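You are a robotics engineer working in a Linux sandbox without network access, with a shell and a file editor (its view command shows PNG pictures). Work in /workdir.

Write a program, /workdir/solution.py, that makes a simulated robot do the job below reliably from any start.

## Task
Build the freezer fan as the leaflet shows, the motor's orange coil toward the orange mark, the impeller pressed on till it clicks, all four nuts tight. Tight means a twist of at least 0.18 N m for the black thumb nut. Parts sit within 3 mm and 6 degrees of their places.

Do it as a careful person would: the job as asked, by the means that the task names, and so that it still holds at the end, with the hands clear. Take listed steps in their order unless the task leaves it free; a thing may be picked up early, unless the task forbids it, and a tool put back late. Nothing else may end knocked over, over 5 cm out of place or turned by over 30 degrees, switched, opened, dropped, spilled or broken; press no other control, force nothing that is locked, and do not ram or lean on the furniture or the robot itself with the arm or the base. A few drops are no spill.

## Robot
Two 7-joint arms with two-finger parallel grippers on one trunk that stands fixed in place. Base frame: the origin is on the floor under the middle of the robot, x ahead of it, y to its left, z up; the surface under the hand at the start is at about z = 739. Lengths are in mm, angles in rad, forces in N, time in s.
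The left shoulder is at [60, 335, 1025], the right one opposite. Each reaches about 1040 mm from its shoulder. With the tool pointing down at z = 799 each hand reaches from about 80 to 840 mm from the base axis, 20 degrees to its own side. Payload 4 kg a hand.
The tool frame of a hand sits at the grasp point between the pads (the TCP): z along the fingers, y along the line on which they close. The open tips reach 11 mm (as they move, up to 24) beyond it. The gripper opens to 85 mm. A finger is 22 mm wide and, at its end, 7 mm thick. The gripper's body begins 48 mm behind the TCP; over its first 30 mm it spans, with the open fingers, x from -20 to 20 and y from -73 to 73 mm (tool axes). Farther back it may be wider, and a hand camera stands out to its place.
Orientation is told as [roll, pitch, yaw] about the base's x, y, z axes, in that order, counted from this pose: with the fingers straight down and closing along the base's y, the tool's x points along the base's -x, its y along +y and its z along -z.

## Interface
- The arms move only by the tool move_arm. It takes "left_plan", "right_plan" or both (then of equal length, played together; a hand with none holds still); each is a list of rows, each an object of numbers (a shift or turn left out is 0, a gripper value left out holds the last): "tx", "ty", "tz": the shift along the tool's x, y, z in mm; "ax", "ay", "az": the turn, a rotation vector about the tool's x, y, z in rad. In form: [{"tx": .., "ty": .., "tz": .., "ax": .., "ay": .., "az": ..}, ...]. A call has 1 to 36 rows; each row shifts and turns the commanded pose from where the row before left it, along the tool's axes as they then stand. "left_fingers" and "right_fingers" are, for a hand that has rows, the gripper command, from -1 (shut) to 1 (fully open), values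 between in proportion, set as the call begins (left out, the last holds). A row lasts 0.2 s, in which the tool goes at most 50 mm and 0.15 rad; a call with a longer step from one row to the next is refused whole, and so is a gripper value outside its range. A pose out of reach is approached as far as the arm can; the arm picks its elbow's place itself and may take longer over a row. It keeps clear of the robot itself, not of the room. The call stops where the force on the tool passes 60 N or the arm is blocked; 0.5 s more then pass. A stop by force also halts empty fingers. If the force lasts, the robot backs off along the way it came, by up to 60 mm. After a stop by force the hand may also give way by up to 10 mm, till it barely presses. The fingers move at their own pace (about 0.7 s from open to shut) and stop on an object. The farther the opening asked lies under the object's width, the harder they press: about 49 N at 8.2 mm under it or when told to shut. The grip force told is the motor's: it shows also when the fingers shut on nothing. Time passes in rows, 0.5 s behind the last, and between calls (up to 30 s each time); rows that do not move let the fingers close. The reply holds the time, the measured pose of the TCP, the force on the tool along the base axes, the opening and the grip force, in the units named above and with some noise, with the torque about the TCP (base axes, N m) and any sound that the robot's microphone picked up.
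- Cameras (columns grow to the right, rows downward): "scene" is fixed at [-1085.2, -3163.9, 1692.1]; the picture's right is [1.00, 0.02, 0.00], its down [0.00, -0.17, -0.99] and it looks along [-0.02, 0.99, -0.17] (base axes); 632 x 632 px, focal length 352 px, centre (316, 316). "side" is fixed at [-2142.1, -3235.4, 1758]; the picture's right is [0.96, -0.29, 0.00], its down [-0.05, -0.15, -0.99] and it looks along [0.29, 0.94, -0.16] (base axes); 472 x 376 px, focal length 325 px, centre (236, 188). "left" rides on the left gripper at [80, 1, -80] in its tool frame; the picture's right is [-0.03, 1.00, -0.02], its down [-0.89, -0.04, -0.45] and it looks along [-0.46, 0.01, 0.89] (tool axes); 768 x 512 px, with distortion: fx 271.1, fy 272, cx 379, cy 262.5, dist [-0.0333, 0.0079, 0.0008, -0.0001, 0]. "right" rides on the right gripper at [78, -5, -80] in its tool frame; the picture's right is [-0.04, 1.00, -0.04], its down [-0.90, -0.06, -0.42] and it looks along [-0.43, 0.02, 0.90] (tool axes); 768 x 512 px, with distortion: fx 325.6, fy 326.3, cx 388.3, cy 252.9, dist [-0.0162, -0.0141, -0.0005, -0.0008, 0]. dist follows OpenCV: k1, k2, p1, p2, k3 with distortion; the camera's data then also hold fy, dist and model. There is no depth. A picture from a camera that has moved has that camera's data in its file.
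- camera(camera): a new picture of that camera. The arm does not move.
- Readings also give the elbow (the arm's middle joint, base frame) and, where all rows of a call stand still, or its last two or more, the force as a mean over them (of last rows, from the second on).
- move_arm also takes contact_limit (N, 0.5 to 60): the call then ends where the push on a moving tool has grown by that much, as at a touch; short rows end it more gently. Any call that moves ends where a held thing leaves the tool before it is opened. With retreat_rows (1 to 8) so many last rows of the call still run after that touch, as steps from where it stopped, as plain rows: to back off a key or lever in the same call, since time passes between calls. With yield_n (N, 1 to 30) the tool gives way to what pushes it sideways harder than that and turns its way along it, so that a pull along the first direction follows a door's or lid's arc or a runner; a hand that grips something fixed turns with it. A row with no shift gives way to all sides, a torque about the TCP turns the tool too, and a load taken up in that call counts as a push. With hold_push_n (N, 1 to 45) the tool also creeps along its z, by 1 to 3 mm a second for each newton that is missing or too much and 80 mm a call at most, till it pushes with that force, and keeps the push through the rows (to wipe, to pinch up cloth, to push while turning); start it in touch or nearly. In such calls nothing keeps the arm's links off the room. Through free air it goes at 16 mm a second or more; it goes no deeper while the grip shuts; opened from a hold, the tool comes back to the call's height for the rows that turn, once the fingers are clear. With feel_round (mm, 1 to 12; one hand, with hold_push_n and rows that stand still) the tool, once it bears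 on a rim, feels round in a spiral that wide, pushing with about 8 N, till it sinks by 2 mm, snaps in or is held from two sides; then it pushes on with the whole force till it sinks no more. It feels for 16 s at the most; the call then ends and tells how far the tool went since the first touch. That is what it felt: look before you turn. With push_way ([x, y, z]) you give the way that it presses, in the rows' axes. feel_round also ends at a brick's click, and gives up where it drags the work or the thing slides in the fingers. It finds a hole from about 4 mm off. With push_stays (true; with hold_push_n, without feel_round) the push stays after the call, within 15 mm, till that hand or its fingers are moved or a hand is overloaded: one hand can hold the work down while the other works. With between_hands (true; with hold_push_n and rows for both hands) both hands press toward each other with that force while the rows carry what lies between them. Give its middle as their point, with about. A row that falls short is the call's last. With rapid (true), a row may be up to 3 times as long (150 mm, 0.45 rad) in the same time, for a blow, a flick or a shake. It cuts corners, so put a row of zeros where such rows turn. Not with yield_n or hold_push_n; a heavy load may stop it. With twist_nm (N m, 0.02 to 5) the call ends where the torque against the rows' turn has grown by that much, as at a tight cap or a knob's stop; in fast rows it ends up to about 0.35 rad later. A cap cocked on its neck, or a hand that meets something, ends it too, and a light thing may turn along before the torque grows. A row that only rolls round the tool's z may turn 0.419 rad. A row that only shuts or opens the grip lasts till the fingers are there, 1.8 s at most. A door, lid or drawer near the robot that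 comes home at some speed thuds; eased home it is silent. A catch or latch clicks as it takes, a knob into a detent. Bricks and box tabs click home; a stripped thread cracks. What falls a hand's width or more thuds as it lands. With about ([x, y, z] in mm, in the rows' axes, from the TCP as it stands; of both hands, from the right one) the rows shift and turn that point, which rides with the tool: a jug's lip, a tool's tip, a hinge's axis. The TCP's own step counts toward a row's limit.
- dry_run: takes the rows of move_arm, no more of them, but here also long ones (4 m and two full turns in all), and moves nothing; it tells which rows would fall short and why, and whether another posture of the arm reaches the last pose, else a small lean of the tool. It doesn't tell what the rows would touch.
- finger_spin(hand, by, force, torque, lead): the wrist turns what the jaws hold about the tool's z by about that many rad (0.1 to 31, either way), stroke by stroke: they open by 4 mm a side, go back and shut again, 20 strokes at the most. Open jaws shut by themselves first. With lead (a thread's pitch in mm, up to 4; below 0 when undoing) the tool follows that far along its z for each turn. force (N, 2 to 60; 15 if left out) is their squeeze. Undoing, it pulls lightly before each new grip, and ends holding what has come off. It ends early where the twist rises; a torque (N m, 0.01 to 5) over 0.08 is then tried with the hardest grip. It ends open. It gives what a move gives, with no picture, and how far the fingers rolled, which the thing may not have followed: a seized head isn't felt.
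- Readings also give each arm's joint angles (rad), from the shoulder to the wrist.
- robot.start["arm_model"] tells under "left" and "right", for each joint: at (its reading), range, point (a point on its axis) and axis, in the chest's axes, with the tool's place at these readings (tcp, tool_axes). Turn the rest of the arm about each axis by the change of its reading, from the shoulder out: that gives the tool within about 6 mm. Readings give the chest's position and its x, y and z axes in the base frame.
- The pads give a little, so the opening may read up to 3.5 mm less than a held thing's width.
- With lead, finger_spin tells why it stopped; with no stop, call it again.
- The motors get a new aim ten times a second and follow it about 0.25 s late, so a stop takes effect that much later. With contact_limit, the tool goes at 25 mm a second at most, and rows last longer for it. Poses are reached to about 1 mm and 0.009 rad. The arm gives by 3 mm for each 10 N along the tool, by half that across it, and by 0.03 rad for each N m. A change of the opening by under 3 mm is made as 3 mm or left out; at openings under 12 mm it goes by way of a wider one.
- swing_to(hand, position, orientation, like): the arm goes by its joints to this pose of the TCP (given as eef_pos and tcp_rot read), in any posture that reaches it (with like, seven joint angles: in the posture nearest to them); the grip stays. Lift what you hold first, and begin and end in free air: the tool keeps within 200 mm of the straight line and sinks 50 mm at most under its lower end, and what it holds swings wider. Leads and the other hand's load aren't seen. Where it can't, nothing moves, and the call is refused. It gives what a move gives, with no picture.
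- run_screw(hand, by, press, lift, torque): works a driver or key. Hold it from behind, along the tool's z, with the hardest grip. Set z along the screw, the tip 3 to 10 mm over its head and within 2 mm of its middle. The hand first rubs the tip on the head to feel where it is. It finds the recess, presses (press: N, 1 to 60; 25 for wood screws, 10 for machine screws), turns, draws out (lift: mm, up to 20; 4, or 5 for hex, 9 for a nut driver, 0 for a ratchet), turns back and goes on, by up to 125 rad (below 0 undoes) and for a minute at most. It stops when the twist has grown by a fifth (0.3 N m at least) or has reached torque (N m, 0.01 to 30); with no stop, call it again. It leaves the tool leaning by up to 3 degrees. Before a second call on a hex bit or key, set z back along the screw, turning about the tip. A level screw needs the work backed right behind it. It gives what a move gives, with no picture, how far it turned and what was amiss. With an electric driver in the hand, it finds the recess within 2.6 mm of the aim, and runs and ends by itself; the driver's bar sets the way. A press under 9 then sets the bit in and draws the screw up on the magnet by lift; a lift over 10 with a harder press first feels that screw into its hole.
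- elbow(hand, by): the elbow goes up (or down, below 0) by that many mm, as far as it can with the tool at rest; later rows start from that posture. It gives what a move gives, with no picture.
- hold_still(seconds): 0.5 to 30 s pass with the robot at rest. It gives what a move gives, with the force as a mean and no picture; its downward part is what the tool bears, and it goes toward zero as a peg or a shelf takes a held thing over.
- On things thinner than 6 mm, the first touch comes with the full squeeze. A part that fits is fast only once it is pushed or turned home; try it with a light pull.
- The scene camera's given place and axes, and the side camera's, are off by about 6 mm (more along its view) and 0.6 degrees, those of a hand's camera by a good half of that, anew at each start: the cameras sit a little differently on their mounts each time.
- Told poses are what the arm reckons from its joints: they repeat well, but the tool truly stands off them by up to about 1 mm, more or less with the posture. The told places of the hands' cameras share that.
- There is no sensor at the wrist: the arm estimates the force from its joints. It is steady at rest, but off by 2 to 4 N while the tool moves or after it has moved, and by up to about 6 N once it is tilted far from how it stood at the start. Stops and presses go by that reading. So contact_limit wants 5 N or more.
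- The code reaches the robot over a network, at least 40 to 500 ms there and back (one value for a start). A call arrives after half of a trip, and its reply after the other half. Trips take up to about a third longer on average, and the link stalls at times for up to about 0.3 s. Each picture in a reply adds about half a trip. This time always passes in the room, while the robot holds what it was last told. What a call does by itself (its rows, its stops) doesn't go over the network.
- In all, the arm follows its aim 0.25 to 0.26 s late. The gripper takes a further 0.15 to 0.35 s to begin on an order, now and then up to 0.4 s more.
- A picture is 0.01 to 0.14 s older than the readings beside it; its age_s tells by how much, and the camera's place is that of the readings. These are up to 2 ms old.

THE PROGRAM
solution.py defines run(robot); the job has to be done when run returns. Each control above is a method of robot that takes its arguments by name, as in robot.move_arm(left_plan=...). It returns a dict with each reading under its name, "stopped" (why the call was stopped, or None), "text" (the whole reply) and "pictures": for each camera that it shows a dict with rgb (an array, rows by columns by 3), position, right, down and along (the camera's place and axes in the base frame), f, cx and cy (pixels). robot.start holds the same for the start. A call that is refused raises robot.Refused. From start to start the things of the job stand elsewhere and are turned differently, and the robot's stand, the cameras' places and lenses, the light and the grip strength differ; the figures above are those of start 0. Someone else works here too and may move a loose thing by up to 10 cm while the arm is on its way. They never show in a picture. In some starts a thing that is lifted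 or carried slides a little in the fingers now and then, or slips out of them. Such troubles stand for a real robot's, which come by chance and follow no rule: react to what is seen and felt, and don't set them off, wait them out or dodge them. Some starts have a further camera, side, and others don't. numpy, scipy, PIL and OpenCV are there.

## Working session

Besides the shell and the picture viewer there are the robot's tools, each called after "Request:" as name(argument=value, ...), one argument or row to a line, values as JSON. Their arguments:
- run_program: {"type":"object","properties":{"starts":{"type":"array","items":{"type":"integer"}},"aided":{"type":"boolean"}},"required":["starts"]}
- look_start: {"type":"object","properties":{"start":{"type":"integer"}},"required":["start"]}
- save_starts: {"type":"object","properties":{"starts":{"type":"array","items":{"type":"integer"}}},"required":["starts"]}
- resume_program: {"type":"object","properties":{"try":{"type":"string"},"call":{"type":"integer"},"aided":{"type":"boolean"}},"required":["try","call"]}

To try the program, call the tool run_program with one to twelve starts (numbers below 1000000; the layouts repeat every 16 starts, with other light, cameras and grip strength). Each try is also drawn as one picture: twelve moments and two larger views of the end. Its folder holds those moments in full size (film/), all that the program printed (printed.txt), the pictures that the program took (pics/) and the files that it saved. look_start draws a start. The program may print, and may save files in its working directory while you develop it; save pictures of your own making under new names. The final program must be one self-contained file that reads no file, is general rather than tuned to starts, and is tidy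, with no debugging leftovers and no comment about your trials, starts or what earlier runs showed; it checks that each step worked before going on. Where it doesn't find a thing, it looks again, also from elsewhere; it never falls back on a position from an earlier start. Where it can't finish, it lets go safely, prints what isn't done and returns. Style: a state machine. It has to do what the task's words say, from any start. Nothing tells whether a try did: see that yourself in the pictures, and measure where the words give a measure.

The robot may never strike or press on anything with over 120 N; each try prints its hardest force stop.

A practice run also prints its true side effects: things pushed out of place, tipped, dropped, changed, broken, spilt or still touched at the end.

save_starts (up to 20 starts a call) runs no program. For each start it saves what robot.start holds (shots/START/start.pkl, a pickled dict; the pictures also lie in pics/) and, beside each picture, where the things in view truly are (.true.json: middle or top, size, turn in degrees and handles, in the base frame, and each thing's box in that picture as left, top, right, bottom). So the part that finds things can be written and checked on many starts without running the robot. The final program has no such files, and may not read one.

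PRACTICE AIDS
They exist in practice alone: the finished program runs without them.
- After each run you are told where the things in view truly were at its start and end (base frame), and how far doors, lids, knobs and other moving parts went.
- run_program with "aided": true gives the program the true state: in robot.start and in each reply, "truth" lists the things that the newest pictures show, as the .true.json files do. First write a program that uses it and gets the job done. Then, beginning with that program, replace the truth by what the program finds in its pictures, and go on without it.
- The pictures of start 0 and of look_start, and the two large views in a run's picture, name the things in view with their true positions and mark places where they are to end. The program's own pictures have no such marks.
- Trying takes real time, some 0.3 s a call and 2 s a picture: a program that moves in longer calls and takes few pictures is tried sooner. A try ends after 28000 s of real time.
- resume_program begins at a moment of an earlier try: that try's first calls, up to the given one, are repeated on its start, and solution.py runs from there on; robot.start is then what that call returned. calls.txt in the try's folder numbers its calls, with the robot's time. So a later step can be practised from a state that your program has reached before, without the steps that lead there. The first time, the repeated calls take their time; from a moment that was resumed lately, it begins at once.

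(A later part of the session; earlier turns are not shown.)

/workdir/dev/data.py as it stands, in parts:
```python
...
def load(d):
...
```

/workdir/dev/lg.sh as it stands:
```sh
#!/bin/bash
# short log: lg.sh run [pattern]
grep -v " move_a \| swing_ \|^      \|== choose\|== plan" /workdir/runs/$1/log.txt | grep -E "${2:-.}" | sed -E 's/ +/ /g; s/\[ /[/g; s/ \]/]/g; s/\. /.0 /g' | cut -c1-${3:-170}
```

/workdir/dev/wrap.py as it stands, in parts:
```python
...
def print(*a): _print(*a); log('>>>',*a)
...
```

```bash
cd /workdir && cat src/c_view.py src/e1_stereo.py src/e2_fit.py
```

```text
# ---------------------------------------------------------------------------------------- pictures


@dataclass(eq=False)
class Mount:
    """How a hand camera truly stands against its told pose; all its pictures share this."""
    error: np.ndarray = field(default_factory=pose_of)


class View:
    """One picture of a hand camera, with the poses of the camera and of the hand that took it."""

    def __init__(self, picture, mount, told, tool, opening):
        self.rgb = np.ascontiguousarray(picture["rgb"], np.uint8)
        self.focal = np.array([picture["f"], picture.get("fy", picture["f"])], float)
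        self.centre = np.array([picture["cx"], picture["cy"]], float)
        self.dist = np.array(picture.get("dist", np.zeros(5)), float)
        self.mount, self.told, self.tool, self.opening = mount, told, tool, opening

    @property
    def pose(self):
        return self.told @ self.mount.error

    @property
    def eye(self):
        return self.pose[:3, 3]

    def project(self, points):
        local = (points - self.eye) @ self.pose[:3, :3]
        depth = np.maximum(local[..., 2], 1.0)
        x, y = local[..., 0] / depth, local[..., 1] / depth
        k1, k2, p1, p2, k3 = self.dist
        r2 = x * x + y * y
        gain = 1 + r2 * (k1 + r2 * (k2 + r2 * k3))
        flat = np.stack([x * gain + 2 * p1 * x * y + p2 * (r2 + 2 * x * x),
                         y * gain + 2 * p2 * x * y + p1 * (r2 + 2 * y * y)], -1)
        faithful = (depth > 10) & (r2 < 3.0) & (1 + r2 * (3 * k1 + 5 * k2 * r2) > 0.7)
        return np.where(faithful[..., None], flat * self.focal + self.centre, -99.0)

    def gains(self, points):
        """The pixels by which each point's image moves for a mm along x, y and z."""
        return 10 * (self.project(points[:, None] + 0.1 * np.eye(3)) - self.project(points)[:, None]).transpose(0, 2, 1)

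    def rays(self, pixels):
        """Directions through the pixels, in the camera's own axes."""
        matrix = np.array([[self.focal[0], 0, self.centre[0]], [0, self.focal[1], self.centre[1]], [0, 0, 1]])
        flat = cv2.undistortPointsIter(np.asarray(pixels, float).reshape(-1, 1, 2), matrix, self.dist,
                                       None, None, (cv2.TERM_CRITERIA_COUNT, 20, 0))[:, 0]
        return np.c_[flat, np.ones(len(flat))]

    def framed(self, pixels):
        return ((pixels > 4) & (pixels < np.array(self.rgb.shape[1::-1]) - 5)).all(-1)

    @cached_property
    def unhidden(self):
        """A mask of the pixels that the hand itself does not cover."""
        height, width = self.rgb.shape[:2]
        pixels = np.dstack(np.meshgrid(np.arange(1.5, width, 4), np.arange(1.5, height, 4)))
        camera = inverse(self.tool) @ self.pose
        ends = apply(camera, 300 * self.rays(pixels))
        hidden = sum(solid.crossed(camera[:3, 3], ends) for solid in finger_solids(self.opening, 1.2))
        return cv2.resize(np.uint8(hidden < 0.01).reshape(pixels.shape[:2]), (width, height))

    def shows(self, points):
        """Which points lie in the picture and not behind the hand."""
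        pixels = self.project(points)
        framed = self.framed(pixels)
        columns, rows = np.moveaxis(np.where(framed[..., None], pixels + 0.5, 0).astype(int), -1, 0)
        return framed & (self.unhidden[rows, columns] > 0)

    @property
    @lru_cache(maxsize=6)
    def slopes(self):
        smooth = blur(self.rgb, 0.8)
        return [cv2.Sobel(smooth, -1, *order, scale=1 / 8) for order in ((1, 0), (0, 1))]

    @cached_property
    def faint(self):
        """The slope under which an edge is hardly told from the grain."""
        across, down = self.slopes
        return 1.0 + 2.0 * float(np.sqrt(np.percentile((across ** 2 + down ** 2).sum(2)[::4, ::4], 40)))

    @cached_property
    def grain(self):
        """For each pixel the doubled angle of its edge, as cosine and sine times its clearness (up to 1000)."""
        across, down = self.slopes
        xx, yy, xy = (across ** 2).sum(2), (down ** 2).sum(2), (across * down).sum(2)
        total = xx + yy + 0.3 * blur(xx + yy, 2.0) + (1.5 * self.faint) ** 2
        return np.int16(1000 * np.dstack([(xx - yy) / total, 2 * xy / total]))

    def tint(self, colour):
        """How much of a colour each pixel has; only differences within a picture mean anything."""
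        red, green, blue = cv2.split(np.log(blur(self.rgb, 0.7) + 15))
        if colour == "wiry":
            return 5 * blur(np.minimum(np.abs(green - blur(green, 2.5)), 0.12), 4)
        return {"white": blue, "black": -green, "green": green - np.maximum(red, blue), "orange": red - green,
                "grey": blue - red}[colour]

    def edges_across(self, pixels, normals, span):
        """The edges met along each normal: their offsets in pixels and their clearness (0 where there is none)."""
        offsets = np.arange(-span, span + 0.1, 0.5)
        spots = pixels[:, None] + normals[:, None] * offsets[:, None]
        across, down = (sample(slope, spots) for slope in self.slopes)
        nx, ny = normals[:, :1, None], normals[:, 1:, None]
        slope, askew = norm(across * nx + down * ny), norm(down * nx - across * ny)
        before, here, after = slope[:, :-4], slope[:, 2:-2], slope[:, 4:]
        peak = (here > slope[:, 1:-3]) & (here >= slope[:, 3:-1]) & (here > before) & (here > after)
        shift = 0.5 * (after - before) / np.maximum(2 * here - before - after, 1e-6)
        clear = here ** 2 / (here ** 2 + 9 * askew[:, 2:-2] ** 2 + self.faint ** 2)
        rank = np.sqrt(here / (slope.max(1, keepdims=True) + 1e-6))
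        return offsets[2:-2] + np.where(peak, shift, 0), np.where(peak, clear * clear * rank, 0)


def tip_reach(opening):
    """How far the finger tips stand out beyond the TCP; the fingers swing on links 55 mm long."""
    return 24.6 - 55 + np.sqrt(55 ** 2 - (opening / 2 - 6.3) ** 2)


def finger_solids(opening, margin=0.0):
    """Pads, their backs, the links above them and the gripper's body, in the tool's frame."""
    tip, pad, solids = tip_reach(opening), opening / 2, []
    for half_x, inner, outer, low, high in ((11, pad, pad + 7, -38, 0), (7.5, pad + 7, pad + 10, -38, -3),
                                            (7.5, pad + 7, pad + 14, -38, -12), (14, pad, pad + 24, -56, -36),
                                            (19.5, pad, pad + 20, -62, -38), (20, 10.5, min(pad + 42, 73), -80, -56)):
        solids += [block(half_x + margin, (outer - inner) / 2 + margin, tip + low, tip + high + margin,
                         (0, side * (inner + outer) / 2)) for side in (1, -1)]
    return solids + [block(20, 73, -90, -48), tube(39, -150, -75)]


# ------------------------------------------------------------------------- calibration by features


def features(view):
    """SIFT features of a picture: their rays and descriptors."""
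    grey = blur(cv2.cvtColor(view.rgb, cv2.COLOR_RGB2GRAY), 0.5)
    even = np.uint8(np.clip(128 * (grey + 10) / (blur(grey, 25) + 10), 0, 255))
    spots, codes = cv2.SIFT_create(1500, contrastThreshold=0.01).detectAndCompute(even, cv2.erode(view.unhidden, disc(8)))
    rays = view.rays([spot.pt for spot in spots])
    central = norm(rays[:, :2]) < 1.3
    return unit(rays[central]), np.sqrt(codes / codes.sum(1, keepdims=True))[central]


def meeting(poses_a, rays_a, poses_b, rays_b):
    """Where pairs of rays come closest, and by what angle they miss each other."""
    a, b = (np.einsum("...ij,...j->...i", pose[..., :3, :3], ray) for pose, ray in ((poses_a, rays_a), (poses_b, rays_b)))
    base, across = poses_b[..., :3, 3] - poses_a[..., :3, 3], np.cross(a, b)
    reach = (np.cross(base, b) * across).sum(1) / ((across ** 2).sum(1) + 1e-12)
    miss = (base * across).sum(1) / np.hypot(norm(np.cross(base, a)), norm(np.cross(base, b)))
    return poses_a[..., :3, 3] + a * reach[:, None], np.where((reach > 40) & (norm(across) > 0.1), miss, 1.0)


def calibrate(views):
    """Finds the mount's error from features that one camera's views share, and gives these features' places."""
    found, pairs = [features(view) for view in views], []
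    for (a, (rays_a, codes_a)), (b, (rays_b, codes_b)) in itertools.combinations(zip(views, found), 2):
        unlike = 1 - codes_a @ codes_b.T
        nearest, second = np.partition(unlike, 1, axis=1)[:, :2].T
        partners = rays_b[unlike.argmin(1)]
        points, miss = meeting(a.pose, rays_a, b.pose, partners)
        good = np.flatnonzero((nearest < 0.55 * second) & (np.abs(miss) < 0.03) & (points[:, 2] > 680))
        pairs += [(a.told, rays_a[k], b.told, partners[k], min(1, 40 / len(good))) for k in good]
    if len(pairs) < 30:
        raise Setback("too few features to calibrate a camera")
    told_a, rays_a, told_b, rays_b, weights = map(np.array, zip(*pairs))

    def met(numbers):
        error = pose_of(4 * numbers[:3], turn(0.008 * numbers[3:]))
        return error, *meeting(told_a @ error, rays_a, told_b @ error, rays_b)

    def misfit(numbers, usual):
        miss = met(numbers)[2]
        return np.r_[np.sign(miss) * np.sqrt(0.3 * weights * np.log1p((miss / usual) ** 2)), numbers]

    best = np.zeros(6)
    for usual in (0.008, 0.002):
        best = least_squares(misfit, best, args=(usual,)).x
    views[0].mount.error, points, miss = met(best)
    return points[np.abs(miss) < 0.003]


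# ------------------------------------------------------------------------------- fitting by edges

# Leeways: by how much a pose may be off, as shifts along and turns about three axes.
LOOSE = (6, 6, 6, 0.1, 0.1, 0.15)
RESTING = (6, 6, 1.5, 0.05, 0.05, 0.15)
LEVEL = (3, 3, 1.5, 0.002, 0.002, 0.1)
SLID = (3, 3, 0.3, 0.002, 0.002, 0.03)
HELD = (0.6, 1, 0.4, 0.005, 0.015, 0.02)
SLIPPED = (1.5, 1, 5, 0.02, 0.2, 0.05)


def edge_terms(part, view, others, span):
    """The part's visible edge points, the pixels by which each moves per mm, and the picture's edges near each."""
    seen = part.visible(view, others)
    if seen.sum() < 8:
        return None
    points, along = (rows[seen] for rows in part.outline(view.eye))
    pixels, gains = view.project(points), view.gains(points)
    normals = unit(np.einsum("nij,nj->ni", gains, along))[:, ::-1] * (1, -1)
    offsets, clear = view.edges_across(pixels, normals, span)
    best = np.argsort(-clear, axis=1)[:, :5]
    return (points, np.einsum("ni,nij->nj", normals, gains),
            np.take_along_axis(offsets, best, 1), np.take_along_axis(clear, best, 1))


def levers(points, gains, axes):
    """Pixels per shift along and per turn about the given axes."""
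    local = gains @ axes[:3, :3]
    return np.hstack([local, np.cross(apply(inverse(axes), points), local)])


def nudge(numbers):
    return pose_of(numbers[:3], turn(numbers[3:6]))


def agree(effects, offsets, clear, leeway, gone, spreads):
    """The change of some numbers that lays edge points on edges, each point choosing softly among those near it."""
    step, stiffness = np.zeros(len(leeway)), 1 / np.square(leeway)
    for spread in spreads:
        weights = clear * np.exp(-0.5 * ((offsets - (effects @ step)[:, None]) / spread) ** 2)
        total = weights.sum(1)
        aim, trust = (weights * offsets).sum(1) / (total + 1e-9), 0.3 * total / (total + 0.15)
        step = np.linalg.solve((effects.T * trust) @ effects + np.diag(stiffness), (effects.T * trust) @ aim - stiffness * gone)
    return step


def narrowing(widest):
    return np.geomspace(widest, 0.8, 18).reshape(3, 6)


def support(part, views, others=()):
    """The share of the part's visible edges that the pictures bear out."""
    terms = [term for view in views if (term := edge_terms(part, view, others, 5))]
    hits = [np.minimum(2.5 * clear, 1) * np.exp(-0.5 * offsets ** 2) for _, _, offsets, clear in terms]
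    return float(np.concatenate(hits).max(1).mean()) if hits else 0.0


def fit(part, views, leeway, others=(), axes=None, widest=3.0):
    """The part, moved onto its edges in the pictures; leeway is the likely shift and turn along the axes."""
    axes, gone = pose_of(part.middle) if axes is None else axes, np.zeros(6)
    for spreads in narrowing(widest):
        terms = [term for view in views if (term := edge_terms(part, view, others, round(2 * spreads[0]) + 3))]
        if not terms:
            break
        points, gains, offsets, clear = map(np.concatenate, zip(*terms))
        step = agree(levers(points, gains, axes), offsets, clear, leeway, gone, spreads)
        part, gone = Part(part.model, axes @ nudge(step) @ inverse(axes) @ part.pose), gone + step
    return part


def fit_with_mounts(parts, views, others=()):
    """The parts, fitted together with their common scale and with the errors of the cameras' mounts."""
    mounts = list(dict.fromkeys(view.mount for view in views))
    leeway = np.concatenate([LOOSE] * len(parts) + [(0.6, 0.6, 1.0, 0.002, 0.002, 0.002)] * len(mounts) + [[0.03]])
    gone = np.zeros(len(leeway))
    for spreads in narrowing(2.0):
        terms = []
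        for (number, part), view in itertools.product(enumerate(parts), views):
            if term := edge_terms(part, view, [*others, *parts[:number], *parts[number + 1:]], 7):
                points, gains, offsets, clear = term
                effects = np.zeros((len(points), len(parts) + len(mounts), 6))
                effects[:, number] = levers(points, gains, part.pose)
                effects[:, len(parts) + mounts.index(view.mount)] = -levers(points, gains, view.pose)
                growth = ((points - part.pose[:3, 3]) * gains).sum(1)
                terms.append((np.c_[effects.reshape(len(points), -1), growth], offsets, clear))
        step = agree(*map(np.concatenate, zip(*terms)), leeway, gone, spreads)
        changes, gone = [nudge(numbers) for numbers in step[:-1].reshape(-1, 6)], gone + step
        for mount, change in zip(mounts, changes[len(parts):]):
            mount.error = mount.error @ change
        parts = [Part(part.model.sized(part.model.scale * (1 + step[-1])), part.pose @ change)
                 for part, change in zip(parts, changes)]
    return parts
```

```bash
cd /workdir && for r in 179 178 173 165; do echo == $r; dev/lg.sh 018_start$r 'true_heights|map_bench' 200; grep -B3 -m2 "true_heights" runs/018_start$r/log.txt | grep TOUCH | sed -E 's/ +/ /g' | cut -c1-200;  dev/lg.sh 018_start$r 'track' 140 | head -3; done; cat > /tmp/tr.py <<'E'
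import pickle,sys,numpy as np,glob
for f in sorted(glob.glob('/workdir/runs/018*/state.pkl')):
    D=pickle.load(open(f,'rb'))
    pl=[t for t in D['truth'] if 'plate' in t['name']][0]
    sp=[t for t in D['truth'] if 'spacer' in t['name']]
    print(f[-13:-10],'scale',round(D['states'][0][1]['scale'],4),'level',round(D['bench']['level'],1),{k:v for k,v in pl.items() if k not in('box','name')})
    print('    ',sorted({(round(t['centre'][2],1),tuple(t['size'])) for t in sp if t.get('tilt',0)<2 and t['centre'][2]<790})[:6])
E
python /tmp/tr.py
```

```text
== 179
[30 p12] map_bench: level 741.4 front 387.0 boards 174546 leaflet [890.6 28.69 849.2] [174.92 122.04 2.] room (np.float64(407.0), np.float64(472.0)) (3.0s)
[67 p30] map_bench: level 734.1 front 387.0 boards 177273 leaflet [913.56 -17.48 871.49] [224.04 158.39 2.] room (np.float64(407.0), np.float64(472.0)) (6.3s)
[92 p40] true_heights: left mount [0.05 2.76 0.76] (0.1s)
[97 p40] true_heights: right mount [0.55 -1.81 3.64] (0.1s)
[97 p40] 193.2 r move_a {'plan': 8, 'contact_limit': 7.0} [604.0, -89.4, 862.7] [-0.002, 0.0, -2.716] F [-0.2, 0.5, 2.9] Mz 0.11 w 0.0 35.2 stopped in row 8 (right hand): TOUCH (2.8s)
[100 p41] track: True [654.1 -24.3 732.1] y-171.8 t0.0 s=0.86 TRUTH d=[-0.9 0.6 1.8] y-172.0 t0 (0.1s)
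[110 p43] track: True [616.0 -25.2 732.4] y-172.0 t0.1 s=0.78 TRUTH d=[-1.1 0.8 2.1] y-172.0 t0 (0.1s)
[125 p48] track: True [615.3 -27.1 732.6] y-172.3 t0.0 s=0.85 TRUTH d=[-1.7 -1.1 2.3] y-172.0 t0 (0.1s)
== 178
[30 p12] map_bench: level 731.3 front 381.0 boards 163386 leaflet [925.01 126.19 868.99] [225.31 159.33 2.] room (np.float64(401.0), np.float64(592.0)) (2.8s)
[68 p30] map_bench: level 730.3 front 381.0 boards 164196 leaflet [923.98 124.2 866.61] [223.67 158.11 2.] room (np.float64(401.0), np.float64(592.0)) (6.4s)
[92 p40] true_heights: left mount [1.54 1.24 0.47] (0.1s)
[96 p40] true_heights: right mount [0.81 -3.49 -7.03] (0.1s)
[92 p40] 184.3 l move_a {'plan': 9, 'contact_limit': 7.0} [618.5, 138.3, 864.5] [0.003, -0.005, 2.806] F [0.7, 0.7, 1.0] Mz 0.06 w 0.0 66.0 stopped in row 9 (left hand): TOUCH (2.5s)
[96 p40] 196.4 r move_a {'plan': 8, 'contact_limit': 7.0} [636.0, 20.7, 866.1] [-0.003, 0.0, -2.586] F [-0.9, -0.1, 2.3] Mz 0.0 w 0.0 65.9 stopped in row 8 (right hand): TOUCH (2.5s)
[99 p41] track: True [686.7 87.8 731.4] y8.5 t0.2 s=0.81 TRUTH d=[-0.1 0.8 -0.9] y8.0 t0 (0.1s)
[109 p43] track: True [644.6 73.7 731.9] y4.8 t0.1 s=0.79 TRUTH d=[-1.3 -0.3 -0.3] y5.0 t0 (0.2s)
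[116 p46] track: True [644.6 73.7 731.8] y4.9 t0.0 s=0.74 TRUTH d=[-1.4 -0.3 -0.5] y5.0 t0 (0.2s)
== 173
[30 p12] map_bench: level 740.4 front 285.0 boards 202923 leaflet [836.47 111.77 880.88] [223.07 157.67 2.] room (np.float64(305.0), np.float64(571.0)) (2.9s)
[68 p30] map_bench: level 740.3 front 288.0 boards 204336 leaflet [841.79 113.85 877.34] [222.89 157.54 2.] room (np.float64(308.0), np.float64(568.0)) (6.1s)
[93 p40] true_heights: left mount [-1.34 -4.61 3.33] (0.1s)
[97 p40] true_heights: right mount [0.3 -1.13 -4.92] (0.1s)
[93 p40] 197.2 l move_a {'plan': 8, 'contact_limit': 7.0} [465.8, 101.0, 881.0] [0.0, 0.0, 2.62] F [-0.5, -0.2, 0.6] Mz 0.07 w 0.0 86.6 stopped in row 8 (left hand): TOUCH (2.1s)
[97 p40] 208.0 r move_a {'plan': 8, 'contact_limit': 7.0} [464.7, -22.8, 881.0] [0.004, 0.002, -2.486] F [0.1, 0.3, 1.7] Mz -0.01 w 0.0 86.5 stopped in row 8 (right hand): TOUCH (2.7s)
[117 p47] track: True [527.5 38.7 743.1] y-0.5 t0.1 s=0.81 TRUTH d=[-0.5 -0.3 1.2] y0.0 t0 (0.2s)
[130 p52] track: True [527.2 38.5 743.] y-0.5 t0.2 s=0.79 TRUTH d=[-0.7 -0.6 1.2] y0.0 t0 (0.1s)
[132 p53] track: True [527.2 38.5 743.1] y-0.4 t0.2 s=0.84 TRUTH d=[-0.8 -0.6 1.3] y0.0 t0 (0.1s)
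== 165
[30 p12] map_bench: level 735.6 front 315.0 boards 164871 leaflet [855.84 45.95 873.9] [224.99 159.09 2.] room (np.float64(335.0), np.float64(556.0)) (3.0s)
[68 p30] map_bench: level 733.5 front 315.0 boards 165609 leaflet [852.07 49.27 871.53] [225.05 159.14 2.] room (np.float64(335.0), np.float64(553.0)) (6.1s)
[93 p40] true_heights: left mount [-2.62 -1.37 2.98] (0.1s)
[97 p40] true_heights: right mount [0.66 -1.83 -5.27] (0.1s)
[93 p40] 166.1 l move_a {'plan': 9, 'contact_limit': 7.0} [528.9, 96.5, 860.1] [0.0, -0.002, 2.676] F [-0.7, 0.1, 1.7] Mz 0.04 w 0.0 35.8 stopped in row 9 (left hand): TOUCH (2.2s)
[97 p40] 176.7 r move_a {'plan': 9, 'contact_limit': 7.0} [511.3, -14.7, 860.6] [0.005, -0.004, -2.523] F [-0.2, 0.0, 1.3] Mz 0.08 w 0.0 31.8 stopped in row 9 (right hand): TOUCH (2.9s)
[111 p45] track: True [575.9 31.4 730.8] y80.7 t0.1 s=0.86 TRUTH d=[-1.1 -0.5 0.8] y81.0 t0 (0.1s)
[113 p46] track: True [575.9 31.1 730.8] y80.7 t0.1 s=0.88 TRUTH d=[-1.1 -0.8 0.7] y81.0 t0 (0.1s)
[116 p47] track: True [575.9 31.4 730.8] y80.7 t0.1 s=0.91 TRUTH d=[-1.0 -0.5 0.8] y81.0 t0 (0.1s)
164 scale 0.9356 level 748.3 {'centre': [676.0, -96.0, 802.0], 'size': [150.0, 150.0, 107.0], 'yaw': -100.0, 'tilt': 0, 'foot_top_z': [748.0, 855.0]}
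     [(778.0, (19.0, 18.0, 47.0)), (781.0, (19.0, 18.0, 47.0))]
165 scale 0.9258 level 730.7 {'centre': [577.0, 33.0, 784.0], 'size': [148.0, 148.0, 106.0], 'yaw': 76.0, 'tilt': 0, 'foot_top_z': [731.0, 836.0]}
     [(760.0, (19.0, 18.0, 46.0)), (763.0, (19.0, 18.0, 46.0))]
168 scale 0.9433 level 730.2 {'centre': [722.0, -82.0, 785.0], 'size': [151.0, 151.0, 108.0], 'yaw': -53.0, 'tilt': 0, 'foot_top_z': [731.0, 838.0]}
     [(761.0, (19.0, 18.0, 47.0)), (763.0, (19.0, 18.0, 47.0))]
171 scale 0.949 level 736.4 {'centre': [729.0, 92.0, 790.0], 'size': [152.0, 152.0, 108.0], 'yaw': -1.0, 'tilt': 0, 'foot_top_z': [736.0, 844.0]}
     [(766.0, (19.0, 18.0, 48.0)), (770.0, (19.0, 18.0, 48.0))]
173 scale 0.997 level 743.3 {'centre': [527.0, 39.0, 800.0], 'size': [159.0, 159.0, 114.0], 'yaw': 1.0, 'tilt': 0, 'foot_top_z': [743.0, 857.0]}
     [(775.0, (20.0, 19.0, 50.0)), (777.0, (20.0, 19.0, 50.0))]
177 scale 0.9661 level 731.1 {'centre': [643.0, -44.0, 786.0], 'size': [155.0, 155.0, 110.0], 'yaw': -117.0, 'tilt': 0, 'foot_top_z': [731.0, 841.0]}
     [(755.0, (19.0, 18.0, 48.0)), (762.0, (19.0, 18.0, 48.0)), (765.0, (19.0, 18.0, 48.0))]
178 scale 0.9562 level 732.5 {'centre': [687.0, 87.0, 788.0], 'size': [153.0, 153.0, 109.0], 'yaw': 8.0, 'tilt': 0, 'foot_top_z': [733.0, 842.0]}
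     [(764.0, (19.0, 18.0, 48.0)), (766.0, (19.0, 18.0, 48.0))]
179 scale 0.9382 level 732.7 {'centre': [655.0, -25.0, 785.0], 'size': [151.0, 151.0, 107.0], 'yaw': -172.0, 'tilt': 0, 'foot_top_z': [732.0, 839.0]}
     [(762.0, (19.0, 18.0, 47.0)), (764.0, (19.0, 18.0, 47.0)), (777.0, (19.0, 18.0, 47.0))]
182 scale 0.9236 level 747.0 {'centre': [736.0, 11.0, 799.0], 'size': [148.0, 148.0, 105.0], 'yaw': 61.0, 'tilt': 0, 'foot_top_z': [747.0, 852.0]}
     [(770.0, (18.0, 18.0, 46.0)), (776.0, (18.0, 18.0, 46.0)), (779.0, (18.0, 18.0, 46.0))]
191 scale 0.9844 level 740.2 {'centre': [584.0, 9.0, 797.0], 'size': [157.0, 157.0, 112.0], 'yaw': 134.0, 'tilt': 0, 'foot_top_z': [741.0, 853.0]}
     [(772.0, (20.0, 19.0, 49.0)), (775.0, (20.0, 19.0, 49.0))]
```

```bash
cd /workdir && cat src/d_parts.py | sed -n 1,213p
```

```text
# ------------------------------------------------------------------------------------------- parts

ROUND = 24
STUDS = corners_of(62, 62)
DIAGONALS = PI / 4 + np.arange(4) * PI / 2
PLATE_TOP, STUD_TOP, SHAFT_TOP = 6.9, 114.1, 67.0
MARK = (0, -66)


@dataclass(eq=False)
class Model:
    """A kind of part, with z up from its foot. All parts of a kit share one scale, which is measured."""
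    name: str
    colour: str
    painted: list  # the solids that have that colour
    plain: list  # its other solids
    edges: list
    pinches: list  # where it can be gripped: middle, closing axis, width and reluctance
    fold: int = ROUND  # so many turns about z leave it alike
    two_sided: bool = False
    rests: tuple = ()  # turns onto the other faces that it can lie on
    doubt: float = 0.06  # by so much such a face has to fit better than the usual one
    scale: float = 1.0

    def sized(self, scale):
        by = scale / self.scale
        return replace(self, scale=scale, painted=[solid.sized(by) for solid in self.painted],
                       plain=[solid.sized(by) for solid in self.plain],
                       edges=[rows * (by, by, by, 1, 1, 1, by) for rows in self.edges],
                       pinches=[(np.multiply(at, by), axis, width * by, cost) for at, axis, width, cost in self.pinches])

    @property
    def solids(self):
        return self.painted + self.plain

    def distance(self, points):
        return np.min([solid.distance(points) for solid in self.solids], 0)

    @cached_property
    def rows(self):
        return np.vstack(self.edges)

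    @cached_property
    def cloud(self):
        return np.vstack([solid.cloud(2.0) for solid in self.solids])

    @cached_property
    def probes(self):
        """Points a little under the coloured surface."""
        points = np.vstack([solid.grown(-1.8).cloud(3.0) for solid in self.painted])
        return np.random.default_rng(0).permutation(points)[:300]

    @cached_property
    def turns(self):
        """All the moves that leave it alike."""
        flips = [pose_of(), pose_of(2 * self.middle, turn(X * PI))][:1 + self.two_sided]
        return np.array([flip @ spun(TAU * k / self.fold) for flip in flips for k in range(self.fold)])

    @cached_property
    def radius(self):
        return norm(self.cloud - self.middle).max()

    @cached_property
    def middle(self):
        """The middle of what has the colour."""
        first = self.painted[0].pose[:3, 3]
        return np.array([*first[:2], (self.probes[:, 2].min() + self.probes[:, 2].max()) / 2])

    @property
    def faces(self):
        return np.zeros(3), *self.rests

    def sector(self, rest):
        """The turn about the vertical after which it lies alike on that face."""
        return TAU / self.fold if abs(turn(rest)[2, 2]) > 0.9 else TAU / (1 + self.two_sided)

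    def lying(self, rest, yaw, spot):
        """Its pose on one of its faces, with its middle over a spot of the ground."""
        rotation = turn(Z * yaw) @ turn(rest)
        return pose_of(spot - (*(rotation @ self.middle)[:2], (self.cloud @ rotation[2]).min()), rotation)


def plate_model():
    ribs = [(1.5, 12.6, (33, 0)), (1.5, 12.6, (-33, 0)), (15.6, 1.5, (0, 27.1)), (15.6, 1.5, (0, -27.1))]
    return Model("base plate", "grey", [block(79, 79, 2.5, PLATE_TOP)],
                 [*(tube(3, PLATE_TOP, STUD_TOP, at) for at in STUDS), *(block(x, y, PLATE_TOP, 10, at) for x, y, at in ribs)],
                 [frame(79, 79, PLATE_TOP, step=4), frame(20, 8, PLATE_TOP, MARK),
                  *(rod(2.85, PLATE_TOP, STUD_TOP - 1, at, 4) for at in STUDS),
                  *(circle(2.1, STUD_TOP, at, 8) for at in STUDS)],
                 [((0, 0, 10.2), Y, 57.2, 0.0), ((0, 0, 10.2), X, 69, 0.2),
                  *(((*at, 106), axis, 5.8, 5.0) for at in STUDS for axis in (X, Y))], fold=4)


def cushion_model():
    walls = [((0, side * 22.2, 10), Y, 5, 0.0) for side in (1, -1)] + [((side * 28.2, 0, 10), X, 5, 0.3) for side in (1, -1)]
    return Model("cushion", "green", [block(30.8, 24.8, 0, 4), block(30.8, 24.8, 4, 10, hole=(26, 20))],
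                 [block(30.8, 24.8, 10, 14, hole=(28.5, 22.5))],
                 [frame(30.8, 24.8, 0.5), frame(30.8, 24.8, 14), frame(26.2, 20.2, 10), frame(25.7, 19.7, 4.3),
                  *(rod(0, 0, 14, at) for at in corners_of(30.7, 24.7))],
                 walls + [((x, 0, 5), Y, 49.6, 4.0) for x in (0, 14)],
                 fold=2, rests=(Y * PI, Y * PI / 2), doubt=0.18)


def motor_model():
    coil = line([(-11.6, -31.8, 12.4), (11.6, -31.8, 12.4), (11.6, -31.8, 27.9), (-11.6, -31.8, 27.9)], True, radius=4.1)
    return Model("motor", "orange", [block(15.2, 8.2, 8.8, 31.5, (0, -27.2))],
                 [block(24.9, 18.9, 0, 31.8), tube(11, 31.8, 37), tube(3, 37, SHAFT_TOP)],
                 [frame(24.9, 18.9, 0), frame(24.9, 18.9, 31.8), *(rod(0, 0, 31.8, at) for at in corners_of(24.9, 18.9)),
                  circle(11, 36), rod(3, 40, SHAFT_TOP - 1), circle(1.9, SHAFT_TOP, count=8), coil],
                 [((0, 0, 23), X, 50, 0.0), ((0, -8.5, 20), Y, 55, 3.0)], fold=1, rests=(Y * PI / 2, -Y * PI / 2, -X * PI / 2))


def ring_model():
    return Model("drip ring", "orange", [tube(14.9, 0, 10, bore=4)], [],
                 [circle(14.9, 0.3), circle(14.9, 9.8), circle(3.5, 0.4, count=16), circle(3.5, 9.6, count=16), rod(14.9, 0, 10)],
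                 [((0, 0, z), X, 30, 0.0) for z in (5, 6.5)] + [((8, 0, 5), Z, 10, 1.0)], two_sided=True, rests=(Y * PI / 2,))


def impeller_model():
    blade = np.array([(13.2, 4.3, 18.6), (27.3, 13.0, 18.5), (40.6, 21.9, 18.7), (48.5, 19.1, 18.7), (51.4, 8.5, 13.6),
                      (51.9, -4.0, 7.9), (49.8, -14.9, 2.8), (41.4, -20.1, 2.8), (26.0, -14.4, 2.9), (12.2, -6.4, 2.9)])
    places = [spun(TAU * k / 5) for k in range(5)]
    vanes = [Solid(place @ pose_of((x, 0, 10.4), turn(X * pitch)), np.array([length, width, 0.8]))
             for place in places for x, length, width, pitch in ((20, 7, 12, 0.68), (33, 6, 18, 0.44), (45, 6, 20, 0.39))]
    return Model("impeller", "white", [tube(14, 0, 28.6), *vanes], [],
                 [circle(13.6, 28.2, count=48), rod(14, 20, 27.6), *(line(apply(place, blade)) for place in places)],
                 [((0, 0, z), X, 28, 0.0) for z in (25, 26)], fold=5)


def spacer_model():
    return Model("spacer", "white", [tube(9.8, 0, 50, bore=4.4)], [],
                 [circle(9.85, 0.2, count=24), circle(9.85, 49.8, count=24), circle(3.5, 1.4, count=16),
                  circle(3.5, 48.6, count=16), rod(10, 0, 50)],
                 [((0, 0, z), X, 19.6, 0.0) for z in (25, 36, 44)] + [((3, 0, 25), Z, 50, 1.0)],
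                 two_sided=True, rests=(Y * PI / 2,))


def shroud_model():
    bosses = [rows for at in STUDS for rows in (circle(8.9, 0, at, 20), circle(8.9, 36.8, at, 20), rod(8.9, 0, 36.8, at),
                                                circle(3.75, 35.4, at, 16))]
    return Model("shroud", "black", [tube(59.8, 0, 36.8, bore=55.8), *(tube(8.9, 0, 36.8, at, 4.4) for at in STUDS)],
                 [block(10.5, 2.7, 0, 28.4, polar(69.5, angle), angle) for angle in DIAGONALS],
                 [*(circle(size, z, count=80) for size in (56, 59.8) for z in (0, 36.8)), *bosses],
                 [((57.8, 0, 31), X, 4.8, 0.0)], fold=4)


def guard_model():
    eyes = [rows for at in STUDS for rows in (circle(8.45, 2.9, at, 24), circle(3.55, 2.9, at, 20))]
    return Model("guard", "wiry", [tube(58, 0, 0.1)],
                 [tube(11.6, 0, 16), *(tube(8.8, 0, 2.9, at, 3.7) for at in STUDS),
                  *(tube(size + 0.3, 3.2, 5, bore=size - 0.3) for size in (24, 36, 48, 59.3))],
                 [*(circle(size, 4.5, count=round(size / 2), radius=1.25) for size in (23.9, 36, 48, 59.3)), *eyes,
                  *(line(polar(np.array([15, 77]), angle, 1.2), step=5, radius=1.25) for angle in DIAGONALS),
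                  circle(10.6, 15.2), rod(11.3, 2, 14)],
                 [((0, 0, 11.3), polar(1.0, k * PI / 6), 23.4, 0.0) for k in range(3)], fold=4)


def nut_model():
    return Model("nut", "black", [tube(13.3, 3.5, 14.9, bore=3.2)], [tube(8, 0, 3.5, bore=3.2)],
                 [circle(13.7, 4.2), circle(13.6, 14.8), rod(14.1, 4, 14.9), circle(3.05, 15, count=24),
                  circle(3.05, 0, count=24), circle(8, 0, count=20)],
                 [((0, 0, 9.2), X, 26.4, 0.0), ((0, 0, 7.4), Z, 14.9, 1.0)], rests=(Y * PI / 2, Y * PI))


@dataclass(eq=False)
class Part:
    model: Model
    pose: np.ndarray

    @property
    def middle(self):
        return apply(self.pose, self.model.middle)

    @property
    def cloud(self):
        return apply(self.pose, self.model.cloud)

    @property
    def upright(self):
        return tilt_of(self.pose) < 0.3 or self.model.two_sided and tilt_of(self.pose) > PI - 0.3

    def moved(self, change):
        return Part(self.model, change @ self.pose)

    def crossed(self, eye, points, solids=None):
        """How much of it lies on the way from the eye to each point."""
        back, total = inverse(self.pose), np.zeros(len(points))
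        eye, points = apply(back, eye), apply(back, points)
        near = norm(np.cross(unit(points - eye), self.model.middle - eye)) < self.model.radius
        if near.any():
            total[near] = sum(solid.crossed(eye, points[near]) for solid in (self.model.solids if solids is None else solids))
        return total

    def outline(self, eye, outset=1.0):
        """Points of its edges as seen from the eye, and their directions."""
        rows = self.model.rows
        points, along = apply(self.pose, rows[:, :3]), rows[:, 3:6] @ self.pose[:3, :3].T
        return points + outset * rows[:, 6:] * unit(np.cross(along, points - eye)), along

    def visible(self, view, others=()):
        points = self.outline(view.eye, 1.07)[0]
        hidden = sum(part.crossed(view.eye, points) for part in (self, *others))
        return view.shows(points) & (hidden < 1.2)


def joined(parts):
    """One model of several parts that move as one."""
    solids = [replace(solid, pose=part.pose @ solid.pose) for part in parts for solid in part.model.solids]
    edges = [np.c_[apply(part.pose, rows[:, :3]), rows[:, 3:6] @ part.pose[:3, :3].T, rows[:, 6]]
             for part in parts for rows in part.model.edges]
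    return Model("fan", "grey", solids[:1], solids[1:], edges, [])
```

```bash
cd /workdir && for r in 179 178 173 165 164 168 171 177 182 191; do echo == $r; grep -B2 "true_heights" runs/018_start$r/log.txt | grep -v "^--" | sed -E "s/ +/ /g; s/move_a //; s/'contact_limit'/cl/" | cut -c1-140; done
```

```text
== 179
[91 p40] 176.7 l {'plan': 3} [588.3, 24.5, 875.5] [0.002, 0.003, 2.611] F [1.8, 0.3, 0.3] Mz -0.06 w 0.0 35.7 (1.0s)
[92 p40] 179.1 l {'plan': 8, cl: 7.0} [587.4, 24.2, 863.8] [0.002, 0.005, 2.61] F [0.5, 1.4, 6.2] Mz -0.06 w 0.0 34.5 (2.0s)
[92 p40] true_heights: left mount [0.05 2.76 0.76] (0.1s)
[96 p40] 190.6 r {'plan': 3} [604.5, -89.5, 875.6] [-0.002, 0.0, -2.716] F [0.5, 0.4, 0.2] Mz 0.03 w 0.0 34.5 (1.2s)
[97 p40] 193.2 r {'plan': 8, cl: 7.0} [604.0, -89.4, 862.7] [-0.002, 0.0, -2.716] F [-0.2, 0.5, 2.9] Mz 0.11 w 0.0 35.2 stopped in row 8 (ri
[97 p40] true_heights: right mount [ 0.55 -1.81 3.64] (0.1s)
== 178
[91 p40] 181.6 l {'plan': 3} [618.9, 137.6, 875.5] [-0.003, 0.0, 2.806] F [-0.4, -0.1, 0.4] Mz 0.05 w 0.0 60.3 (1.1s)
[92 p40] 184.3 l {'plan': 9, cl: 7.0} [618.5, 138.3, 864.5] [0.003, -0.005, 2.806] F [0.7, 0.7, 1.0] Mz 0.06 w 0.0 66.0 stopped in row 9 (le
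[92 p40] true_heights: left mount [1.54 1.24 0.47] (0.1s)
[95 p40] 193.7 r {'plan': 3} [636.2, 20.9, 876.6] [-0.003, 0.0, -2.586] F [0.5, -0.1, 2.3] Mz 0.05 w 0.0 60.8 (1.3s)
[96 p40] 196.4 r {'plan': 8, cl: 7.0} [636.0, 20.7, 866.1] [-0.003, 0.0, -2.586] F [-0.9, -0.1, 2.3] Mz 0.0 w 0.0 65.9 stopped in row 8 (rig
[96 p40] true_heights: right mount [ 0.81 -3.49 -7.03] (0.1s)
== 173
[92 p40] 194.7 l {'plan': 3} [466.0, 101.1, 891.6] [0.0, 0.002, 2.62] F [1.1, 0.0, -1.4] Mz -0.04 w 0.0 72.3 (1.3s)
[93 p40] 197.2 l {'plan': 8, cl: 7.0} [465.8, 101.0, 881.0] [0.0, 0.0, 2.62] F [-0.5, -0.2, 0.6] Mz 0.07 w 0.0 86.6 stopped in row 8 (left h
[93 p40] true_heights: left mount [-1.34 -4.61 3.33] (0.1s)
[96 p40] 205.3 r {'plan': 3} [464.6, -22.8, 892.0] [0.004, 0.002, -2.486] F [-0.3, -0.4, 1.7] Mz 0.02 w 0.0 77.2 (1.4s)
[97 p40] 208.0 r {'plan': 8, cl: 7.0} [464.7, -22.8, 881.0] [0.004, 0.002, -2.486] F [0.1, 0.3, 1.7] Mz -0.01 w 0.0 86.5 stopped in row 8 (r
[97 p40] true_heights: right mount [ 0.3 -1.13 -4.92] (0.1s)
== 165
[92 p40] 163.7 l {'plan': 3} [528.9, 96.8, 870.6] [0.0, -0.002, 2.676] F [0.1, 0.2, 0.3] Mz 0.08 w 0.0 35.4 (1.0s)
[93 p40] 166.1 l {'plan': 9, cl: 7.0} [528.9, 96.5, 860.1] [0.0, -0.002, 2.676] F [-0.7, 0.1, 1.7] Mz 0.04 w 0.0 35.8 stopped in row 9 (left
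[93 p40] true_heights: left mount [-2.62 -1.37 2.98] (0.1s)
[96 p40] 174.1 r {'plan': 3} [510.4, -15.4, 871.4] [-0.004, 0.002, -2.524] F [1.5, 0.5, -0.4] Mz 0.11 w 0.0 31.7 (1.2s)
[97 p40] 176.7 r {'plan': 9, cl: 7.0} [511.3, -14.7, 860.6] [0.005, -0.004, -2.523] F [-0.2, 0.0, 1.3] Mz 0.08 w 0.0 31.8 stopped in row 9 (
[97 p40] true_heights: right mount [ 0.66 -1.83 -5.27] (0.1s)
== 164
[91 p40] 203.2 l {'plan': 3} [628.3, -29.2, 887.4] [0.0, 0.002, 2.569] F [-0.9, -1.5, -1.1] Mz 0.05 w 0.0 35.3 (1.3s)
[92 p40] 205.7 l {'plan': 8, cl: 7.0} [628.1, -29.2, 879.5] [0.0, 0.002, 2.569] F [-0.6, -1.2, 2.1] Mz -0.02 w 0.0 48.4 stopped in row 7 (le
[92 p40] true_heights: left mount [-1.01 1.55 -6.37] (0.1s)
[95 p40] 215.6 r {'plan': 3} [608.5, -143.6, 888.5] [0.0, -0.004, -2.803] F [-0.5, -0.5, 0.0] Mz 0.03 w 0.0 42.8 (1.6s)
[96 p40] 218.4 r {'plan': 8, cl: 7.0} [609.0, -144.8, 878.8] [0.0, -0.002, -2.803] F [-0.4, 0.5, 0.3] Mz -0.03 w 0.0 42.7 stopped in row 8 (
[96 p40] true_heights: right mount [-1.77 -1.88 11.55] (0.1s)
== 168
[90 p40] 162.6 l {'plan': 3} [635.1, -68.4, 872.2] [-0.07, 0.211, 2.494] F [-0.1, -1.9, 0.9] Mz 0.11 w 0.0 43.7 (0.9s)
[91 p40] 165.1 l {'plan': 8, cl: 7.0} [634.2, -68.5, 861.9] [-0.07, 0.209, 2.494] F [0.1, -1.9, 1.6] Mz 0.11 w 0.0 43.2 stopped in row 8 (le
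[91 p40] true_heights: left mount [-0.13 1.64 6.75] (0.1s)
[94 p40] 174.3 r {'plan': 3} [639.5, -70.1, 872.3] [-0.002, 0.002, -2.714] F [0.3, -0.4, -0.8] Mz 0.03 w 0.0 31.1 (1.1s)
[95 p40] 176.7 r {'plan': 8, cl: 7.0} [639.2, -69.9, 861.8] [-0.002, 0.002, -2.714] F [0.5, -1.7, 0.5] Mz -0.04 w 0.0 31.7 stopped in row 8 
[95 p40] true_heights: right mount [-1.47 2.2 -1.64] (0.1s)
== 171
[92 p40] 162.3 l {'plan': 3} [670.7, 151.2, 879.5] [0.0, 0.002, 2.859] F [1.4, -0.1, -0.8] Mz 0.2 w 0.0 59.6 (0.9s)
[93 p40] 164.9 l {'plan': 8, cl: 7.0} [671.3, 150.8, 868.2] [0.003, -0.005, 2.859] F [-0.3, 0.6, -0.6] Mz 0.17 w 0.0 59.2 stopped in row 8 (
[93 p40] true_heights: left mount [-2.99 2.14 4.37] (0.1s)
[96 p40] 174.1 r {'plan': 3} [664.4, 32.8, 880.0] [0.058, 0.213, -2.56] F [0.9, 0.9, -0.1] Mz 0.14 w 0.0 63.5 (1.1s)
[97 p40] 176.4 r {'plan': 9, cl: 7.0} [664.6, 33.2, 868.4] [0.059, 0.216, -2.56] F [-0.9, -0.4, 4.4] Mz 0.22 w 0.0 71.6 (2.6s)
[97 p40] true_heights: right mount [ 1.04 -0.9 3.92] (0.1s)
== 177
[91 p40] 202.5 l {'plan': 3} [616.9, 35.6, 875.7] [-0.002, 0.0, 2.649] F [-0.6, 0.8, 0.9] Mz -0.02 w 0.0 59.3 (1.4s)
[92 p40] 205.3 l {'plan': 9, cl: 7.0} [616.6, 35.5, 865.3] [-0.002, 0.0, 2.649] F [-0.6, 1.1, 2.6] Mz -0.03 w 0.0 58.3 stopped in row 9 (lef
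[92 p40] true_heights: left mount [3.19 3.74 0.31] (0.1s)
[95 p40] 215.0 r {'plan': 3} [562.6, -71.6, 875.2] [0.003, -0.002, -2.658] F [0.2, 0.8, 0.4] Mz 0.0 w 0.0 58.0 (1.7s)
[96 p40] 217.8 r {'plan': 8, cl: 7.0} [562.2, -71.0, 865.2] [0.003, -0.002, -2.658] F [0.0, -0.2, 1.0] Mz 0.05 w 0.0 57.8 stopped in row 8 (
[96 p40] true_heights: right mount [-2.79 -1.39 -3.27] (0.1s)
== 182
[92 p40] 207.8 l {'plan': 3} [657.2, -11.1, 886.8] [0.001, -0.004, 2.618] F [0.2, -0.4, 0.5] Mz 0.29 w 0.0 42.4 (1.3s)
[93 p40] 210.6 l {'plan': 8, cl: 7.0} [657.0, -11.3, 876.0] [-0.002, 0.002, 2.612] F [-0.8, -0.4, 2.4] Mz 0.3 w 0.0 49.0 stopped in row 8 (l
[93 p40] true_heights: left mount [-0.13 -0.35 4.3 ] (0.1s)
[96 p40] 221.1 r {'plan': 3} [657.1, -10.7, 887.0] [0.002, -0.002, -2.639] F [-0.6, 1.9, -1.0] Mz 0.11 w 0.0 47.3 (1.3s)
[97 p40] 223.7 r {'plan': 8, cl: 7.0} [657.3, -10.6, 876.6] [0.002, -0.002, -2.639] F [-1.2, 0.6, 0.9] Mz 0.12 w 0.0 48.5 stopped in row 8 (
[97 p40] true_heights: right mount [ 3.83 -5.36 -0.75] (0.1s)
== 191
[92 p40] 196.1 l {'plan': 3} [498.8, 11.2, 886.0] [0.0, 0.0, 2.51] F [-1.0, 0.4, 1.2] Mz 0.04 w 0.0 61.4 (1.6s)
[93 p40] 198.6 l {'plan': 8, cl: 7.0} [498.6, 10.6, 876.5] [0.0, 0.0, 2.51] F [-1.9, 0.3, 1.6] Mz 0.08 w 0.0 66.5 stopped in row 8 (left han
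[93 p40] true_heights: left mount [ 2.8 -0.46 -6.05] (0.1s)
[96 p40] 207.6 r {'plan': 3} [498.7, 9.9, 886.6] [0.002, -0.004, -2.473] F [0.6, 0.5, 1.2] Mz 0.19 w 0.0 61.5 (1.5s)
[97 p40] 210.2 r {'plan': 9, cl: 7.0} [498.2, 10.3, 876.8] [0.002, -0.004, -2.473] F [-1.1, 0.3, 2.6] Mz 0.13 w 0.0 66.9 stopped in row 9 (r
[97 p40] true_heights: right mount [-2.29 -5.01 -0.62] (0.1s)
```

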